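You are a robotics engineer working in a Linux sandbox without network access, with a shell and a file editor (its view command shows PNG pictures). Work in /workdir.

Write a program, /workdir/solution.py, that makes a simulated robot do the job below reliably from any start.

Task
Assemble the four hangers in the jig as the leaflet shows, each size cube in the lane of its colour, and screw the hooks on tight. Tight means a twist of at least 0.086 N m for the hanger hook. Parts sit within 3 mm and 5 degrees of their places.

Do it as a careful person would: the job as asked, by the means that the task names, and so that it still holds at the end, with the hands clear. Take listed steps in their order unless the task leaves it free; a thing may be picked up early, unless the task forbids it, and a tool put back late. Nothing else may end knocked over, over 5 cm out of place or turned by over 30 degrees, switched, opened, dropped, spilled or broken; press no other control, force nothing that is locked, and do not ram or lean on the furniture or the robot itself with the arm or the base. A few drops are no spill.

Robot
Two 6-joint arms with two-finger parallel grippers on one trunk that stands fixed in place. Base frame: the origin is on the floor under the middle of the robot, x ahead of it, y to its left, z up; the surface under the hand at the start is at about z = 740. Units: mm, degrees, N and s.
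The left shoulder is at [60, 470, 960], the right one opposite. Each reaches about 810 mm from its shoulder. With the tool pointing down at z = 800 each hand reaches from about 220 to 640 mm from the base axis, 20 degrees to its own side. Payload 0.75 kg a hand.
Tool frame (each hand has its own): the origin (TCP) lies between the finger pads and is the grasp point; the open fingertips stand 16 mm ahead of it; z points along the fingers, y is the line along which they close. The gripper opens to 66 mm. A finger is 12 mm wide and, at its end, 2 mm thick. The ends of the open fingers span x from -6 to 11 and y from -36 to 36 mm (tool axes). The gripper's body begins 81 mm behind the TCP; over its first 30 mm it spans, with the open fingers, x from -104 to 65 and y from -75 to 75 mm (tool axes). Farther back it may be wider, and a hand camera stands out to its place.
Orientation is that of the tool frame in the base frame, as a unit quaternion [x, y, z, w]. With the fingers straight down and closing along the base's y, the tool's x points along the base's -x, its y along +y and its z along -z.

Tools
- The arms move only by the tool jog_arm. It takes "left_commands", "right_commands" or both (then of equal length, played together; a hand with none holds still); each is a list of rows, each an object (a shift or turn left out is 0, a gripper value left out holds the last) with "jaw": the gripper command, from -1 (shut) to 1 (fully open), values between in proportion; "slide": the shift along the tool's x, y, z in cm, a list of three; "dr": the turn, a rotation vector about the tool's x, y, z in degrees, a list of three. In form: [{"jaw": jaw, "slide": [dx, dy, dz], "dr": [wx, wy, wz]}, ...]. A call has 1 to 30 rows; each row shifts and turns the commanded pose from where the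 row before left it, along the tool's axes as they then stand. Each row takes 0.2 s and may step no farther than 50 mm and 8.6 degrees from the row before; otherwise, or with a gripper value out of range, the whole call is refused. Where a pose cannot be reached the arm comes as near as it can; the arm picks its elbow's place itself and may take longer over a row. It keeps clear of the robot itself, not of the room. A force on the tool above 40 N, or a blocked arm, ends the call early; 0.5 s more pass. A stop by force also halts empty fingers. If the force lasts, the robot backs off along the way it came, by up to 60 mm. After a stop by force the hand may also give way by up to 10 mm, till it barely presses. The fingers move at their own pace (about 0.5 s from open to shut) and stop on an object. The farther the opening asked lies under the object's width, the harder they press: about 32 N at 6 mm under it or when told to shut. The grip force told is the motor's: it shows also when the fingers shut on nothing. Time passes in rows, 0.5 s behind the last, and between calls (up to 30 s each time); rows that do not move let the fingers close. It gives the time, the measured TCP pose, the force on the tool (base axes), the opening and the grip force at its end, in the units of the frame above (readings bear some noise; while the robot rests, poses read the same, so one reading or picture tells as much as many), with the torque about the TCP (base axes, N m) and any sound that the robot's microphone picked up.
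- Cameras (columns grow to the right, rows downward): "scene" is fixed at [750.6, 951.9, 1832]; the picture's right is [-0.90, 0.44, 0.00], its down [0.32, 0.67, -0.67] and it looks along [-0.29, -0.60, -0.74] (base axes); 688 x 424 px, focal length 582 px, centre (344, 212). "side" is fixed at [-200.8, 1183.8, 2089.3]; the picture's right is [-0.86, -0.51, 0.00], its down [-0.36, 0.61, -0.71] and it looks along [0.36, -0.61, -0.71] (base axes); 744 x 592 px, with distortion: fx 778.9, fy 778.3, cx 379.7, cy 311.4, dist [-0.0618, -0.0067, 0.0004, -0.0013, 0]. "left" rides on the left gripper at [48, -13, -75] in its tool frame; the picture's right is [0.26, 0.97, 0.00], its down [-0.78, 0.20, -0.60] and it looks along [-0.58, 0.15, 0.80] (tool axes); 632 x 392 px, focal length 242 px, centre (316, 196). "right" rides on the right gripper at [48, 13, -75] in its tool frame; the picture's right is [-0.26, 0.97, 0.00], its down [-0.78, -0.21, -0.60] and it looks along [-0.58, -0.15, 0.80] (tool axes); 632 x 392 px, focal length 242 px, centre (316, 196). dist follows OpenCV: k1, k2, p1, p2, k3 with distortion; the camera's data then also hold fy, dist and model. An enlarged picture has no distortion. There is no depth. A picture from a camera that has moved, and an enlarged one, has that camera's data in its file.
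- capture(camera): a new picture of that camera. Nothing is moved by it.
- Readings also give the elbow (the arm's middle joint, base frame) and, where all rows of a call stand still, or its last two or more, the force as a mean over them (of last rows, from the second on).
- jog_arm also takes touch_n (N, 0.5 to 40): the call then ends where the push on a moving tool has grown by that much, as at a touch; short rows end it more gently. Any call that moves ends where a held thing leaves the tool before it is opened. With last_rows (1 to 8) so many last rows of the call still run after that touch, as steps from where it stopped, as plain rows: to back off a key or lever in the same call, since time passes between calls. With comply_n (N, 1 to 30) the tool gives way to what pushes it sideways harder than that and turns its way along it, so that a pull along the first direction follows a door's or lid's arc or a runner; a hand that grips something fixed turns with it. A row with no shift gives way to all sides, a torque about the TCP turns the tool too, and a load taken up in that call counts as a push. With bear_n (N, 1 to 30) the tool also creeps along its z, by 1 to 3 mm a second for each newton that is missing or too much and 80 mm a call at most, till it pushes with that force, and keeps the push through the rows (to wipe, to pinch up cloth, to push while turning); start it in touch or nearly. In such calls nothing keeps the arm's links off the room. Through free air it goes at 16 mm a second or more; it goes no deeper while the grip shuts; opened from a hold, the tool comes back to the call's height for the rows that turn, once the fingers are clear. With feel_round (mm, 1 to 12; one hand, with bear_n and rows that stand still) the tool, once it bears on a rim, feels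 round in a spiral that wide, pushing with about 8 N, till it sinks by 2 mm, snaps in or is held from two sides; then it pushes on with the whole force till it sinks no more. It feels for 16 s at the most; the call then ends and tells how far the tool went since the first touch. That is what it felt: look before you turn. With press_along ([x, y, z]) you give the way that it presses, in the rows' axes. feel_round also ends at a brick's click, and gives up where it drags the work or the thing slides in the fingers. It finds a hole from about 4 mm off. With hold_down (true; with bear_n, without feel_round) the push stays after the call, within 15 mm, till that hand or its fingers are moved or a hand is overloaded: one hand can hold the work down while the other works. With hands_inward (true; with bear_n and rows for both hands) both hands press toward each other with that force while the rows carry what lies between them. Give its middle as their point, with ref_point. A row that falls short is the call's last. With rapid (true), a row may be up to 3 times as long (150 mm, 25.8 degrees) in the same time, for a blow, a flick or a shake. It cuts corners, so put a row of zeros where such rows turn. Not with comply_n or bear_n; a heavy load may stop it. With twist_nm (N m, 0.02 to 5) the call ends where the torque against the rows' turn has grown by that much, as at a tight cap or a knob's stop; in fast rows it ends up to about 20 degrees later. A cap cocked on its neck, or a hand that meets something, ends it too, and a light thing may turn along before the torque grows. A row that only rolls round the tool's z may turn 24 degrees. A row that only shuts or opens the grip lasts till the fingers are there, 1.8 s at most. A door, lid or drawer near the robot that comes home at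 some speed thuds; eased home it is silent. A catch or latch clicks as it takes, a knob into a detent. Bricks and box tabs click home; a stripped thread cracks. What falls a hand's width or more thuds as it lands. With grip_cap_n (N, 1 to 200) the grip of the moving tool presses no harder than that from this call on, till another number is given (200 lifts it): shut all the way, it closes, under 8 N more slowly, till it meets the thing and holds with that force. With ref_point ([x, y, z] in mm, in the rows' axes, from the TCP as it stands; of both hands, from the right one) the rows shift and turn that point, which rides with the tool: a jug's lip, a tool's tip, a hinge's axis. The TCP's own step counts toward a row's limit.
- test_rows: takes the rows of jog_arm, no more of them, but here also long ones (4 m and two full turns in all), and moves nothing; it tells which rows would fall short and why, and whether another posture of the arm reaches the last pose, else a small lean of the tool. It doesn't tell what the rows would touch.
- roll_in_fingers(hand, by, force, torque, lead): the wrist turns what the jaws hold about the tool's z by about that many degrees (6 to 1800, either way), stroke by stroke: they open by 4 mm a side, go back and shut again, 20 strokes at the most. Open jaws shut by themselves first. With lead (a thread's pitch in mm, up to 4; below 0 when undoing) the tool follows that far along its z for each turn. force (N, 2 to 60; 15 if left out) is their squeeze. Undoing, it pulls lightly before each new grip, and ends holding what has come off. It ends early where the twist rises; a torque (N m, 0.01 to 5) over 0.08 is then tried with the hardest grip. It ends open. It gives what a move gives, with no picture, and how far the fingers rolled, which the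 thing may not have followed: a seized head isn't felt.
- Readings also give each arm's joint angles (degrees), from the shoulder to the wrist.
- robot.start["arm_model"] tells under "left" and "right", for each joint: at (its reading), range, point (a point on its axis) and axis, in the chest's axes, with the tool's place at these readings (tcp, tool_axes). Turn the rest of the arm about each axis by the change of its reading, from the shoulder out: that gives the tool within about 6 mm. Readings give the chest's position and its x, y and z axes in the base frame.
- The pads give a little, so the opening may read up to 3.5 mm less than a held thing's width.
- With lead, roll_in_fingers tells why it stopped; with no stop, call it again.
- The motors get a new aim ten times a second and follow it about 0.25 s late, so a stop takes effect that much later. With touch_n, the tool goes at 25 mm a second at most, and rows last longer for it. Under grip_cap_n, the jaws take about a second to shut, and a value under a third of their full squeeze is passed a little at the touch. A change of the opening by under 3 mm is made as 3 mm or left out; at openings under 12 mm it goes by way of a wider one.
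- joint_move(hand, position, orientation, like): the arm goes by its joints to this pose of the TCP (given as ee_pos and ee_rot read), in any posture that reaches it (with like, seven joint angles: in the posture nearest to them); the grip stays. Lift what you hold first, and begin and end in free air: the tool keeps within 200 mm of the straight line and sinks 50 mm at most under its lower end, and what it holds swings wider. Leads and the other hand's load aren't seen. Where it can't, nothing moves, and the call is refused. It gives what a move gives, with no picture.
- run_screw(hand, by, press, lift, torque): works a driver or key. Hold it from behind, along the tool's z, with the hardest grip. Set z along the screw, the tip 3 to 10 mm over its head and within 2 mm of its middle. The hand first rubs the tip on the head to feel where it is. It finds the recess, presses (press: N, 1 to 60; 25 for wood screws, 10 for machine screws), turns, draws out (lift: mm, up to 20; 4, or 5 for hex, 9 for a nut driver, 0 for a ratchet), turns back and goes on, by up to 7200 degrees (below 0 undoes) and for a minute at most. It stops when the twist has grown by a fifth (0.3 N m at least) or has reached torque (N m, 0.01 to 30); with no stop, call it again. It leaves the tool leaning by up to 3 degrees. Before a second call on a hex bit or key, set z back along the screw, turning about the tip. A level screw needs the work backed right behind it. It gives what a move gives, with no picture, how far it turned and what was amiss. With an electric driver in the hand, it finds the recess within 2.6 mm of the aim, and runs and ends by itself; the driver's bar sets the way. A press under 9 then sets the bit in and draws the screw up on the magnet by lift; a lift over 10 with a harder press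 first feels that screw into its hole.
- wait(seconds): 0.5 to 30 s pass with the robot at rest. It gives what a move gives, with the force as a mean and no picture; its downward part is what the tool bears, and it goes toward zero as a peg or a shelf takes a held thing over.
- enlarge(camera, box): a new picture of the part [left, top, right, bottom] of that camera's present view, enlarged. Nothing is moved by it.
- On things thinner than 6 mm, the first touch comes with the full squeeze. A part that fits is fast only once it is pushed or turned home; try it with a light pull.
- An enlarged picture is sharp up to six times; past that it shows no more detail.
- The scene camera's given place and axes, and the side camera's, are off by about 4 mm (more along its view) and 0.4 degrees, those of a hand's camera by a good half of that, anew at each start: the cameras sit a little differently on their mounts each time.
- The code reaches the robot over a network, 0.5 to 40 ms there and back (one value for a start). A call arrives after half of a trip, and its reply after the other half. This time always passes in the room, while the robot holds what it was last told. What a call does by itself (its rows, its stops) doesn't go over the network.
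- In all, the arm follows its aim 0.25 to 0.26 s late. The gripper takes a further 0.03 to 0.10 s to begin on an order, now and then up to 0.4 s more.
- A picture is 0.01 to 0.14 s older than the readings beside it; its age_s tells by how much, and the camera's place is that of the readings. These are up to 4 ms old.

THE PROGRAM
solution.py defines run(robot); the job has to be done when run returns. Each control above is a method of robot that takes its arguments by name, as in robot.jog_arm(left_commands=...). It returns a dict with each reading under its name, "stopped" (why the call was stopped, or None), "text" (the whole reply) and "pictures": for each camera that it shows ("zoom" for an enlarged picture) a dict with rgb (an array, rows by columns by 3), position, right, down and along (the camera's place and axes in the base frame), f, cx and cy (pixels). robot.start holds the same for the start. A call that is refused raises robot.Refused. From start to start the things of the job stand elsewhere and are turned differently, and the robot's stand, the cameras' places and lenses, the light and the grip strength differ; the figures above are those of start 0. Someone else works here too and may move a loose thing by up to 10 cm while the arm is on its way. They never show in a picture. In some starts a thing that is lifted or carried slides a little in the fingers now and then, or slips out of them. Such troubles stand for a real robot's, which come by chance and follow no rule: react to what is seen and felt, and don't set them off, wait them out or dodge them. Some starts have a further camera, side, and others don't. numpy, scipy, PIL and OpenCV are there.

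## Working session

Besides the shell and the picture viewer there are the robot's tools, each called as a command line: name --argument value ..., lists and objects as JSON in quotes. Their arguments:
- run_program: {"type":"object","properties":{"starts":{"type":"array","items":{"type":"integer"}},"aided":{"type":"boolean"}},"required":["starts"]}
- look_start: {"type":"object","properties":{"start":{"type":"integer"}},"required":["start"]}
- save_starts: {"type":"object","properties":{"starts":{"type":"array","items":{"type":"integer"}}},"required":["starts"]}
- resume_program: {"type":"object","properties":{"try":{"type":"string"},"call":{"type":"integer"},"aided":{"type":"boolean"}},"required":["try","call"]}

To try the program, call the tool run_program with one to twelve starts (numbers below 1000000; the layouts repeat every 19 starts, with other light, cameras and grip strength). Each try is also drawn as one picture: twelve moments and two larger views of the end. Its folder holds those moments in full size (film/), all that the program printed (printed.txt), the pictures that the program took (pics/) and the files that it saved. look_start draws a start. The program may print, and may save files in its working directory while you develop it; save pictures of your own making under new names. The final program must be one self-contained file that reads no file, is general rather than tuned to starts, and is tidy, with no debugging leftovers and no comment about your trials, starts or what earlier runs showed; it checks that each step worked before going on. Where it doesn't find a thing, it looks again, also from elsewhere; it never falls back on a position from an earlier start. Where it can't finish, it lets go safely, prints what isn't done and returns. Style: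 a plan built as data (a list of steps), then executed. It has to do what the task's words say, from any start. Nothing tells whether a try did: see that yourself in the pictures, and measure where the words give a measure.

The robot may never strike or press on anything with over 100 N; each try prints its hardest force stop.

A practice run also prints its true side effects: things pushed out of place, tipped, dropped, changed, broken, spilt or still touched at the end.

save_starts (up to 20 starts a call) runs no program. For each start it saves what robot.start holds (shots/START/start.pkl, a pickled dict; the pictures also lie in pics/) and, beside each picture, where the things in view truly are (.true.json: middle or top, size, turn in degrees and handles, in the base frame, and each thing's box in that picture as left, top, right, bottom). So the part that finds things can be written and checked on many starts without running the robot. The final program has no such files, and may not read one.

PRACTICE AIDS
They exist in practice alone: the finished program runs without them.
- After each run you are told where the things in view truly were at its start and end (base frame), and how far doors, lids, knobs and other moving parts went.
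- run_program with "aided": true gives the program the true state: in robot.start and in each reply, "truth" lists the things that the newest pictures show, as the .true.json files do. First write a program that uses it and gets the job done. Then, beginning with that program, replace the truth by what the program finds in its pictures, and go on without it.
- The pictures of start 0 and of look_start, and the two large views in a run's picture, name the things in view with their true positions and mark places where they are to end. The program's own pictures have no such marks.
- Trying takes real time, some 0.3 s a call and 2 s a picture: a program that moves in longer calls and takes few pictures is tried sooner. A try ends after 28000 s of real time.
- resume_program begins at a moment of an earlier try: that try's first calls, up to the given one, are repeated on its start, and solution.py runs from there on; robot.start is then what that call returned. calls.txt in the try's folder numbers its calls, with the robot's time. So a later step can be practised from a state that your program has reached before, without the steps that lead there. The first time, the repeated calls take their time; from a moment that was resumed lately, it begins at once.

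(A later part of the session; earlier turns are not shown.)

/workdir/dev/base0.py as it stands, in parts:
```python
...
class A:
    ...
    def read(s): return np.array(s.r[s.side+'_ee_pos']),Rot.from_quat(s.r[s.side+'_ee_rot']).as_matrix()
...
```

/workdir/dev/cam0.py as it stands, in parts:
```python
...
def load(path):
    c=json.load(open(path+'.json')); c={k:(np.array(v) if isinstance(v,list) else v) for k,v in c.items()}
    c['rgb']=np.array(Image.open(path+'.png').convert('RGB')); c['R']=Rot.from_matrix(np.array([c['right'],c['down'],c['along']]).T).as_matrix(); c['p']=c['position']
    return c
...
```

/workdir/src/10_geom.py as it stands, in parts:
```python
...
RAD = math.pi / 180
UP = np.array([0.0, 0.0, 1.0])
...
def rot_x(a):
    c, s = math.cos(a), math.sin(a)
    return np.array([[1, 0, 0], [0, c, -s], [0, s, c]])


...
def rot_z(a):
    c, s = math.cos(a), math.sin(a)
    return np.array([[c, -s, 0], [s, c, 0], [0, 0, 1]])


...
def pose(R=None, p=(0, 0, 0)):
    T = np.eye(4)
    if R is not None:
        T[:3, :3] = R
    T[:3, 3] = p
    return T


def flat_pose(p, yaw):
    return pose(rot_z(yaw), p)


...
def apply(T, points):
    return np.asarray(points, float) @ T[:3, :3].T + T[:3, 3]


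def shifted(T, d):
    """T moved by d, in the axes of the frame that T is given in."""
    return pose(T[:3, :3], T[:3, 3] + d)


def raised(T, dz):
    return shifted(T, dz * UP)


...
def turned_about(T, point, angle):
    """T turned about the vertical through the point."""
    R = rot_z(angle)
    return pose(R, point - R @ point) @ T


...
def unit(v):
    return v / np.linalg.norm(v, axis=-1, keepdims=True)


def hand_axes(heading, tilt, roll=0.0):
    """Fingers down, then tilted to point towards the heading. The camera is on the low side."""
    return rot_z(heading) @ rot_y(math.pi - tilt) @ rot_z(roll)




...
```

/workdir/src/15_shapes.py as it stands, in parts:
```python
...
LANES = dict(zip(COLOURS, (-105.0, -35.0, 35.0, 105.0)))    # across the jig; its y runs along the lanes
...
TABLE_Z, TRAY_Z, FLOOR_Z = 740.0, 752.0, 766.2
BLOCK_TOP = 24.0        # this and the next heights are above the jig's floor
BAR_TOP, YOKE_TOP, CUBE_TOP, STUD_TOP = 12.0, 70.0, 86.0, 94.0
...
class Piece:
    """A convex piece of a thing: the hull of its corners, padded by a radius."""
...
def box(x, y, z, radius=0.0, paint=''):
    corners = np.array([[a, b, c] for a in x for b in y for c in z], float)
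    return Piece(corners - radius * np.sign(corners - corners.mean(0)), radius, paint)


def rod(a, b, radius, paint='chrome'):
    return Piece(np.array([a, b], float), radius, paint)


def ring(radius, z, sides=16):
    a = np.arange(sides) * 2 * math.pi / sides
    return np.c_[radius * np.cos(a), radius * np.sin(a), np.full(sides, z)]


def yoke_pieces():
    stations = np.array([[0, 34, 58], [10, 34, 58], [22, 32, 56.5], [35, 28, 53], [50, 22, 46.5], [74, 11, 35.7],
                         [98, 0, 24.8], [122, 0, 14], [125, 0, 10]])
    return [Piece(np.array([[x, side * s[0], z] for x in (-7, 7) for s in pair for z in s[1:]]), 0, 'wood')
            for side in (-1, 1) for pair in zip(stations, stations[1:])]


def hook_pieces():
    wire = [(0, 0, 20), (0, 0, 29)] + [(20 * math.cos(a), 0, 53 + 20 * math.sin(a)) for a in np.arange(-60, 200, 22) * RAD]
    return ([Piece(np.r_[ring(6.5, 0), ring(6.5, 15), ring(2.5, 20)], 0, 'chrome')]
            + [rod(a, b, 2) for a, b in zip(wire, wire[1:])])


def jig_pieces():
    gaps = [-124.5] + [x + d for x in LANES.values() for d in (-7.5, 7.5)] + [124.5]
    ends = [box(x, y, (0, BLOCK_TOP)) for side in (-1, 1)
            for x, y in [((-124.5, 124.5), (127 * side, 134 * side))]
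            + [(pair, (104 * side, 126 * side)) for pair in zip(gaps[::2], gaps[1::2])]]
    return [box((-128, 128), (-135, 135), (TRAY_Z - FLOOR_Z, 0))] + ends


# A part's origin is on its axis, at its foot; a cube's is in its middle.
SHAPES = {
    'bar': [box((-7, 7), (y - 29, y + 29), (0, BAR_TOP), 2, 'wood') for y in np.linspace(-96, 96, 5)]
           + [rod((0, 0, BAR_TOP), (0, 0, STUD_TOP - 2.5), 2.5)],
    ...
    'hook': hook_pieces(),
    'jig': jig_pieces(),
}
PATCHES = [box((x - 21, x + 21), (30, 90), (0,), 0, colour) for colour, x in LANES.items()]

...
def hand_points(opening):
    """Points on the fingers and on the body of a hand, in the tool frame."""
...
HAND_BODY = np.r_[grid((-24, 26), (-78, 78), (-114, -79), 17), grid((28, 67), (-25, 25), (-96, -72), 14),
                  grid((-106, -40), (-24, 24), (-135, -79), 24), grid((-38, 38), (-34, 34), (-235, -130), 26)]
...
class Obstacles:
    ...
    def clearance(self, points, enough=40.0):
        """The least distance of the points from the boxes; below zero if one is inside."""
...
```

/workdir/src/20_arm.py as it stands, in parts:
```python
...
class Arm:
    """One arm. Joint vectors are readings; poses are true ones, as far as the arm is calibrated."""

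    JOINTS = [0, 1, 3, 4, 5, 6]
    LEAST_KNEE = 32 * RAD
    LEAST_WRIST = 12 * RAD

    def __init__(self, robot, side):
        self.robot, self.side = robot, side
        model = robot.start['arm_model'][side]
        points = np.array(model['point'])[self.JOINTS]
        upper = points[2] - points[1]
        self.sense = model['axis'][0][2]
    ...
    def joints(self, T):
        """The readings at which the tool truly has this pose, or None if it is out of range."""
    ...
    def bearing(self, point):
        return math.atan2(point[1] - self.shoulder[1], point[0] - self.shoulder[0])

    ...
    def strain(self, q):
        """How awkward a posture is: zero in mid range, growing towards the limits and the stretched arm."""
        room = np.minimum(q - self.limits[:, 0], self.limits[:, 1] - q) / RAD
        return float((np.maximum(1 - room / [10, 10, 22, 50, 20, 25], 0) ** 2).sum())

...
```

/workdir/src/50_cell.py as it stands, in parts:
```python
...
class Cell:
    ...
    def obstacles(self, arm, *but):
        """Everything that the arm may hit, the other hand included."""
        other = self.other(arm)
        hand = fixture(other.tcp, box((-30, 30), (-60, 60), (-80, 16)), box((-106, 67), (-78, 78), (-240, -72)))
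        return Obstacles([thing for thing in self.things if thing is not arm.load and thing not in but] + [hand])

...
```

View /tmp/m.png

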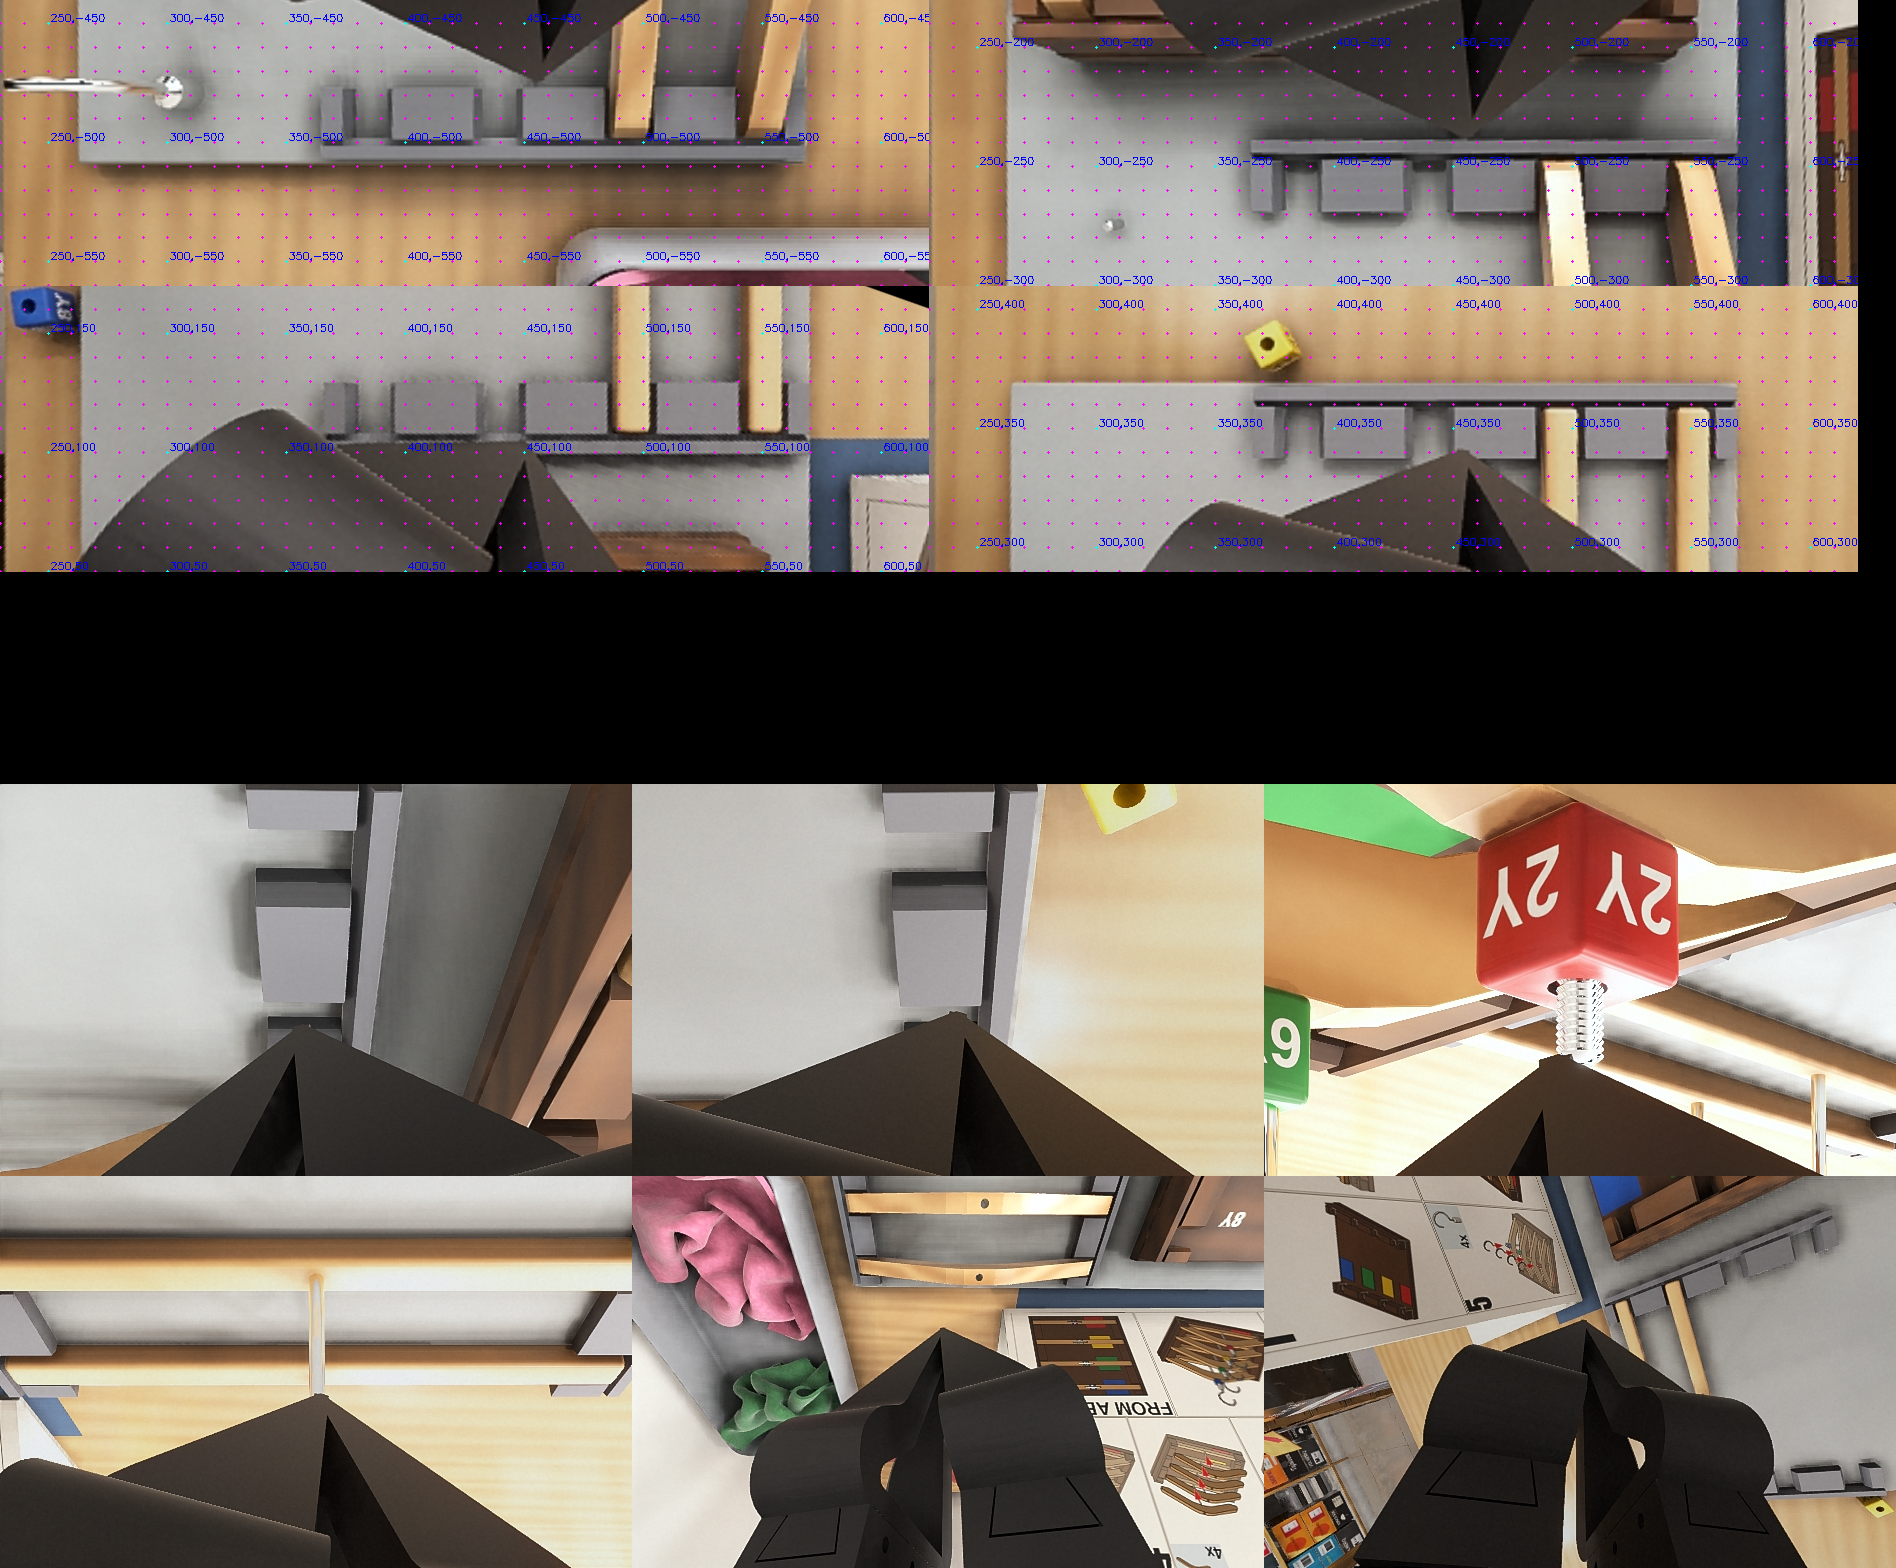

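```bash
cd /workdir; python3 - <<'E'
s=open('src/15_shapes.py').read()
a=s.index("def yoke_pieces");b=s.index("def jig_pieces")
s=s[:a]+'''def yoke_pieces():
    stations = np.array([[0, 34, 58], [13, 32.3, 58], [30, 30, 54], [52, 20.2, 44.2], [75, 10, 34], [97.5, 0, 24],
                         [121, 0, 13.5], [125, 0, 9]])      # along it, underside, top
    return [Piece(np.array([[x, side * s[0], z] for x in (-7, 7) for s in pair for z in s[1:]]), 0, 'wood')
            for side in (-1, 1) for pair in zip(stations, stations[1:])]


def hook_pieces():
    loop = [(20.3 * math.cos(a), 0, 53 + 20.3 * math.sin(a)) for a in np.arange(-58, 195, 36) * RAD]
    wire = [(0, 0, 18), (0, 0, 26.5)] + loop
    return ([Piece(np.r_[ring(6.5, 0), ring(6.5, 14.5), ring(3, 18)], 0, 'chrome')]
            + [rod(a, b, 1.9) for a, b in zip(wire, wire[1:])])


def bench_pieces():
    """The table, the tray with its racks, the leaflet and the bin, from the middle of the bars' rack."""
    racks = [box((-102, 102), (y + 103 * side, y + 135 * side), (TRAY_Z, TRAY_Z + 14))
             for y in (0, -606) for side in (-1, 1)]
    leaflet = [box((x, 330), (-590, -125), (TABLE_Z, z)) for x, z in ((104, 754), (120, 790), (140, 850), (180, 920), (230, 1010))]
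    return [box((-212, 103), (-744, 138), (TABLE_Z - 20, TRAY_Z)), box((-258, 700), (-950, 600), (0, TABLE_Z)),
            box((-10, 400), (-950, -768), (TABLE_Z, 812)), box((-258, 700), (-1000, -945), (0, 1500))] + racks + leaflet


'''+s[b:]
s=s.replace("    'jig': jig_pieces(),\n","    'jig': jig_pieces(),\n    'bench': bench_pieces(),\n")
open('src/15_shapes.py','w').write(s)
s=open('src/20_arm.py').read()
s=s.replace("LEAST_KNEE = 32 * RAD","LEAST_KNEE = 24 * RAD").replace("[10, 10, 22, 50, 20, 25]","[10, 10, 28, 50, 20, 25]")
open('src/20_arm.py','w').write(s)
E
cat > src/60_plan.py <<'E'


# ---------------------------------------------------------------- choosing grips

TIP = np.array([2.5, 0.0, 16.0])        # the middle of the fingertips, in the tool frame
STEEPEST = 63 * RAD


def grip(point, R, depth):
    """The tool pose with these axes at which the fingertips reach that far beyond the point."""
    return pose(R, point + depth * R[:, 2] - R @ TIP)


def backed(T, distance):
    """The hand drawn back, halfway between its own axis and straight up."""
    return shifted(T, distance * unit(UP - T[:3, 2]))


def spins(count):
    return [pose(rot_z(2 * math.pi * k / count)) for k in range(count)]


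def degrees(first, last, step):
    return np.arange(first, last + 0.1, step) * RAD


@dataclass
class Handling:
    """How a kind of part is taken and set down."""
    grips: list             # tool poses in the part's frame, each with a cost
    alike: list             # turns that leave the part as it was
    width: float            # between the pads
    opening: float          # of the jaws, on the way in and out
    hover: float            # from how far the hand comes in
    entry: float            # how far above its place the part meets the stud or slot
    lead: tuple             # the point of the part that meets it


HANDLING = {
    'bar': Handling([(grip((0, 0, 74), hand_axes(h, t), 8), 0) for h in degrees(0, 170, 10) for t in degrees(0, 60, 7.5)],
                    spins(2), 5, 24, 50, BLOCK_TOP, (0, 0, 0)),
    'yoke': Handling([(grip((0, -y, z), hand_axes(90 * RAD, t), 5), (y - 15) ** 2 / 2000)
                      for y, z in ((15, 47), (30, 43), (45, 36), (60, 30)) for t in degrees(-30, 60, 5)],
                     spins(2), 14, 32, 50, STUD_TOP - BAR_TOP - 34, (0, 0, 34)),
    'cube': Handling([(grip((0, 0, 0), hand_axes(0, t), 3), 0) for t in degrees(-175, 180, 5)]
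                     + [(grip((0, 0, 0), rot_x(side * 90 * RAD) @ hand_axes(0, t), 3), 0)
                        for side in (-1, 1) for t in degrees(0, 80, 10)],
                     spins(4), 16, 27, 50, STUD_TOP - YOKE_TOP, (0, 0, -8)),
    'hook': Handling([(grip((0, 0, 9), hand_axes(h, t), 4), 0) for h in (0, math.pi) for t in degrees(-30, 55, 5)],
                     spins(1), 13, 28, 85, STUD_TOP - CUBE_TOP, (0, 0, 0)),
}


def reach_cost(arm, T, *near):
    """What it costs the arm to bring the tool to T, and from there to some poses nearby."""
    tilt = math.acos(np.clip(-T[2, 2], -1, 1))
    postures = []
    for X in (T, *near):
        q = arm.joints(X) if tilt < STEEPEST else None
        if q is None or postures and abs(q - postures[0]).max() > 45 * RAD:
            return math.inf
        postures.append(q)
    return 1.5 * max(map(arm.strain, postures)) + 0.4 * (tilt / STEEPEST) ** 2


def squeeze_cost(room, T, opening, hover):
    """What it costs to bring the open hand in to T past the obstacles."""
    points = apply(T, hand_points(opening))
    fingers, body = points[:-len(HAND_BODY)], points[-len(HAND_BODY):]
    body_room = room.clearance(body, 20)
    if body_room < 6 or room.clearance(fingers, 2) < 1.5:
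        return math.inf
    way = [room.clearance(fingers + 5 * UP, 7)] + [room.clearance(apply(backed(T, share * hover), hand_points(opening)), 7)
                                                   for share in (0.3, 0.6)]
    return math.inf if min(way) < 1.5 else 2 * (1 - body_room / 20) ** 2 + 3 * (1 - min(way) / 7) ** 2


def grip_costs(arm, how, poses, rise, room=None, wanted=None):
    """For each grip, its least cost with the part at one of the poses, and that pose."""
    costs, chosen = np.full(len(how.grips), math.inf), [None] * len(how.grips)
    for index, (G, extra) in enumerate(how.grips):
        if wanted is not None and not wanted[index]:
            continue
        options = sorted(((reach_cost(arm, P @ G, backed(P @ G, how.hover), raised(P @ G, rise)) + extra / 2, k)
                          for k, P in enumerate(poses)))
        for cost, k in options:
            if cost < costs[index]:
                cost += squeeze_cost(room, poses[k] @ G, how.opening, how.hover) if room else 0
            if cost < costs[index]:
                costs[index], chosen[index] = cost, poses[k]
    return costs, chosen


def fork_pose(top, heading, tilt, roll):
    """The hand astride the top of a hook's loop, which lies on the axis of the last joint."""
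    R = hand_axes(heading, tilt, roll)
    return pose(R, top - 5 * R[:, 2])
E
cat > /tmp/a.py <<'E'
exec(open('/workdir/dev/lib.py').read())
class Rb: pass
rb=Rb();rb.start=pickle.load(open('shots/7/start.pkl','rb'));L,R=Arm(rb,'left'),Arm(rb,'right')
J={0:(454,-40,2),1:(415,-20,0),2:(479,-53,270),3:(465,-20,0),5:(379,-47,95),6:(515,30,0),7:(415,-70,0),9:(416,-103,187),12:(415,30,0),13:(515,-70,0),14:(426,-94,180),16:(465,-120,0),18:(516,33,0)}
B={0:(0,0),1:(-50,0),2:(0,0),3:(0,0),5:(-50,0),6:(50,50),7:(-50,-50),9:(-50,-50),12:(-50,50),13:(50,-50),14:(-50,-50),16:(0,-100),18:(50,50)}
def fork(arm,top): return min(max(reach_cost(arm,fork_pose(top,arm.bearing(top)+h,t,r)) for r in(-1.6,1.6)) for h in degrees(-30,30,15) for t in degrees(0,45,5))
def row(J,b):
    out=''
    for kind,z,arms,src in(('bar',0,(L,),[(435+55*k,283) for k in range(4)]),('yoke',12,(R,),[(435+55*k,-323) for k in range(4)]),('cube',78,(L,R),None),('hook',90,(R,),[(355,-225-68*k) for k in range(4)])):
        how=HANDLING[kind];out+=' '+kind
        for arm in arms:
            S=[grip_costs(arm,how,[flat_pose((x+b[0],y+b[1],752),0)@A for A in how.alike],25)[0] for x,y in src] if src else [0]
            G=[grip_costs(arm,how,[J@pose(None,(x,0,z))@A for A in (spins(24) if kind=='hook' else how.alike)],how.entry+10)[0] for x in LANES.values()]
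            M=np.array([[min(50,(s+g).min()) for g in G] for s in S])
            if src:
                from scipy.optimize import linear_sum_assignment as lsa
                i,j=lsa(M**2);out+=' %4.1f'%M[i,j].max()
            else: out+=' %4.1f'%M.max()
    out+=' fork %4.1f %4.1f'%tuple(min(50,max(fork(a,apply(J,(x,0,161))) for x in LANES.values())) for a in(L,R))
    return out
for k,(x,y,a) in J.items():
    T=flat_pose((x,y,FLOOR_Z),a*RAD);print('%2d'%k,'   ',row(T,B[k]))
    if k in(6,13,16):
        for ang in(-10,-18,12): print('  %4d'%ang,row(turned_about(T,apply(T,(0,-77*np.sign(ang),0)),ang*RAD),B[k]))
E
time python3 /tmp/a.py; grep -c . /tmp/dump.txt; head -12 /tmp/dump.txt
```

```text
 0      bar  0.4 yoke  0.5 cube 50.0  0.2 hook  0.2 fork  0.3  0.1
 1      bar  0.3 yoke  0.2 cube  0.2  0.1 hook  0.2 fork  0.1  0.1
 2      bar  2.7 yoke  0.9 cube 50.0  0.2 hook  0.3 fork 50.0  0.1
 3      bar  0.4 yoke  1.0 cube 50.0  0.3 hook  0.3 fork  0.2  0.2
 5      bar  0.4 yoke  0.1 cube  0.2  0.0 hook  0.1 fork  0.2  0.0
 6      bar  0.5 yoke 50.0 cube  1.3 50.0 hook  1.6 fork  0.3 50.0
   -10  bar  0.5 yoke 50.0 cube  0.4 50.0 hook  0.6 fork  0.3  0.9
   -18  bar  0.5 yoke 50.0 cube  0.3  0.4 hook  0.4 fork  0.2  0.2
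    12  bar  0.3 yoke 50.0 cube  0.3 50.0 hook  1.6 fork  0.2 50.0
 7      bar  0.4 yoke  0.1 cube  1.6  0.0 hook  0.1 fork  0.2  0.0
 9      bar  0.8 yoke  0.1 cube  1.2  0.0 hook  0.1 fork  0.7  0.0
12      bar  0.1 yoke  0.5 cube  0.1  0.3 hook  0.2 fork  0.1  0.2
13      bar 50.0 yoke 50.0 cube 50.0  0.2 hook  0.4 fork 50.0  0.2
   -10  bar 50.0 yoke  1.4 cube 50.0  0.2 hook  0.4 fork 50.0  0.1
   -18  bar 50.0 yoke  1.4 cube 50.0  0.1 hook  0.2 fork 50.0  0.1
    12  bar  2.3 yoke 50.0 cube 50.0  0.2 hook  0.4 fork 50.0  0.2
14      bar  1.2 yoke  0.1 cube 50.0  0.0 hook  0.1 fork  1.9  0.0
16      bar 50.0 yoke  0.2 cube 50.0  0.0 hook  0.1 fork 50.0  0.0
   -10  bar 50.0 yoke  0.0 cube 50.0  0.0 hook  0.1 fork 50.0  0.0
   -18  bar 50.0 yoke  0.0 cube 50.0  0.0 hook  0.0 fork 50.0  0.0
    12  bar  2.5 yoke  0.3 cube 50.0  0.0 hook  0.1 fork 50.0  0.0
18      bar  0.5 yoke 50.0 cube  1.2 50.0 hook  1.7 fork  0.3 50.0
367
== 0 ['scene', 'right', 'left', 'side'] [333.7, 306.5, 1090.9] [396.4, -600.0, 959.3] [-0.0, -0.1, 960.0]
    blue size cube [359.0, 398.0, 760.0] [16.0, 16.0, 16.0] 12.0 0 [752.0, 768.0] 
    green size cube [389.0, 310.0, 760.0] [16.0, 16.0, 16.0] -170.0 0 [752.0, 768.0] 
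    hanger bar [435.0, 283.0, 799.0] [250.0, 14.0, 94.0] -90.0 0 [752.0, 846.0] 
    hanger bar [490.0, 283.0, 799.0] [250.0, 14.0, 94.0] -90.0 0 [752.0, 846.0] 
    hanger bar [545.0, 283.0, 799.0] [250.0, 14.0, 94.0] -90.0 0 [752.0, 846.0] 
    hanger bar [600.0, 283.0, 799.0] [250.0, 14.0, 94.0] -90.0 0 [752.0, 846.0] 
    hanger hook [355.0, -361.0, 789.0] [44.0, 13.0, 75.0] 0.0 0 [752.0, 827.0] 
    hanger hook [355.0, -293.0, 789.0] [44.0, 13.0, 75.0] 0.0 0 [752.0, 827.0] 
    hanger hook [355.0, -225.0, 789.0] [44.0, 13.0, 75.0] 0.0 0 [752.0, 827.0] 
    hanger jig [454.0, -40.0, 771.0] [270.0, 256.0, 38.0] -88.0 0 [752.0, 790.0] 
    hanger yoke [435.0, -323.0, 781.0] [250.0, 14.0, 58.0] -90.0 0 [752.0, 810.0] /workdir/src/10_geom.py:103: RuntimeWarning: invalid value encountered in divide
  return v / np.linalg.norm(v, axis=-1, keepdims=True)

real	0m19.609s
user	0m19.501s
sys	0m0.136s
```

```bash
cd /workdir; cat > /tmp/a.py <<'E'
exec(open('/workdir/dev/lib.py').read())
class Rb: pass
rb=Rb();rb.start=pickle.load(open('shots/7/start.pkl','rb'));L,R=Arm(rb,'left'),Arm(rb,'right')
print(R.upper,R.fore,R.hand,R.bend/RAD,R.shoulder)
how=HANDLING['yoke']
for y in(-273,-373):
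  for G,e in how.grips:
    T=flat_pose((650,y,752),0)@G;d=[np.linalg.norm(X[:3,3]-X[:3,2]*R.hand-R.shoulder) for X in(T,backed(T,50),raised(T,25))]
    if max(d)<597: q=R.joints(T);print(y,G[:3,3].round(),round(math.acos(-T[2,2])/RAD),np.round(d),None if q is None else (q/RAD).round(),reach_cost(R,T,backed(T,50),raised(T,25)))
E
python3 /tmp/a.py; grep -n "yoke \[6[0-9][0-9]" /tmp/dump.txt | cut -c1-60 | awk '{print $4,$5}' | sort | uniq -c
```

```text
305.8251297719009 300.0200993266951 199.73106919054933 11.224939536229098 [  60. -470.  960.]
-273 [ -0. -19.  57.] 35 [594. 595. 595.] None inf
-273 [ -0. -20.  57.] 40 [592. 593. 593.] None inf
-273 [ -0. -21.  57.] 45 [591. 591. 591.] None inf
-273 [ -0. -22.  56.] 50 [591. 590. 590.] None inf
-273 [ -0. -23.  55.] 55 [591. 590. 590.] None inf
-273 [ -0. -23.  55.] 60 [592. 591. 591.] None inf
-273 [ -0. -33.  54.] 30 [594. 596. 595.] None inf
-273 [ -0. -34.  53.] 35 [592. 594. 593.] None inf
-273 [ -0. -35.  53.] 40 [591. 592. 591.] None inf
-273 [ -0. -36.  53.] 45 [591. 591. 590.] None inf
-273 [ -0. -37.  52.] 50 [591. 590. 590.] None inf
-273 [ -0. -38.  51.] 55 [592. 591. 590.] None inf
-273 [ -0. -38.  51.] 60 [593. 591. 591.] None inf
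-273 [ -0. -47.  47.] 25 [594. 596. 595.] None inf
-273 [ -0. -48.  47.] 30 [592. 594. 593.] None inf
-273 [ -0. -49.  46.] 35 [591. 592. 592.] None inf
-273 [ -0. -50.  46.] 40 [590. 591. 591.] None inf
-273 [ -0. -51.  46.] 45 [590. 591. 590.] None inf
-273 [ -0. -52.  45.] 50 [591. 591. 590.] None inf
-273 [ -0. -53.  44.] 55 [592. 592. 591.] None inf
-273 [ -0. -53.  44.] 60 [594. 593. 592.] None inf
-273 [ -0. -62.  41.] 25 [592. 595. 593.] None inf
-273 [ -0. -63.  41.] 30 [591. 593. 592.] None inf
-273 [ -0. -64.  40.] 35 [590. 592. 591.] None inf
-273 [ -0. -65.  40.] 40 [590. 591. 590.] None inf
-273 [ -0. -66.  40.] 45 [591. 591. 590.] None inf
-273 [ -0. -67.  39.] 50 [592. 592. 591.] None inf
-273 [ -0. -68.  38.] 55 [594. 593. 592.] None inf
-273 [ -0. -68.  38.] 60 [596. 595. 593.] None inf
-373 [ -0. -16.  58.] 20 [591. 596. 593.] [  1.  63.  36.  20.  81. -92.] 1.3895682992815042
-373 [ -0. -17.  58.] 25 [591. 596. 593.] [ -0.  63.  37.  25.  81. -95.] 1.4916036167895181
-373 [ -0. -18.  58.] 30 [591. 595. 592.] [ -2.  64.  37.  30.  82. -97.] 1.7221549089614732
-373 [ -0. -19.  57.] 35 [591. 595. 592.] None inf
-373 [ -0. -20.  57.] 40 [592. 596. 593.] None inf
-373 [ -0. -30.  54.] 15 [591. 597. 594.] [  1.  63.  36.  15.  81. -91.] 1.3648301113601609
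-373 [ -0. -31.  54.] 20 [591. 596. 593.] [ -0.  63.  37.  20.  81. -94.] 1.424716490336138
-373 [ -0. -32.  54.] 25 [591. 596. 593.] [ -2.  64.  37.  25.  82. -96.] 1.6067392971819554
-373 [ -0. -33.  54.] 30 [591. 596. 593.] [ -4.  65.  36.  30.  82. -98.] 1.929585148916691
-373 [ -0. -34.  53.] 35 [592. 596. 593.] None inf
-373 [  0. -44.  47.] 10 [591. 596. 593.] [  2.  63.  36.  10.  81. -90.] 1.4061377038358616
-373 [ -0. -45.  47.] 15 [591. 596. 593.] [ -0.  63.  37.  15.  81. -93.] 1.4306955140263806
-373 [ -0. -46.  47.] 20 [591. 595. 593.] [ -2.  64.  37.  20.  81. -95.] 1.5764837331474706
-373 [ -0. -47.  47.] 25 [591. 596. 593.] [ -3.  64.  36.  25.  82. -98.] 1.85880325677974
-373 [ -0. -48.  47.] 30 [592. 597. 593.] None inf
-373 [  0. -58.  41.] 5 [591. 596. 593.] [  2.  63.  36.   5.  80. -89.] 1.470065741577935
-373 [  0. -59.  41.] 10 [591. 595. 593.] [  0.  63.  37.  10.  80. -91.] 1.4538015564885678
-373 [ -0. -60.  41.] 15 [591. 595. 592.] [ -1.  64.  37.  15.  80. -94.] 1.559387351571085
-373 [ -0. -61.  41.] 20 [591. 596. 593.] [ -3.  64.  36.  20.  81. -97.] 1.7979953659669756
-373 [ -0. -62.  41.] 25 [592. 596. 593.] None inf
      1 [600.0, -273.0,
      8 [600.0, -323.0,
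      1 [600.0, -423.0,
      1 [650.0, -273.0,
      1 [650.0, -373.0,
```

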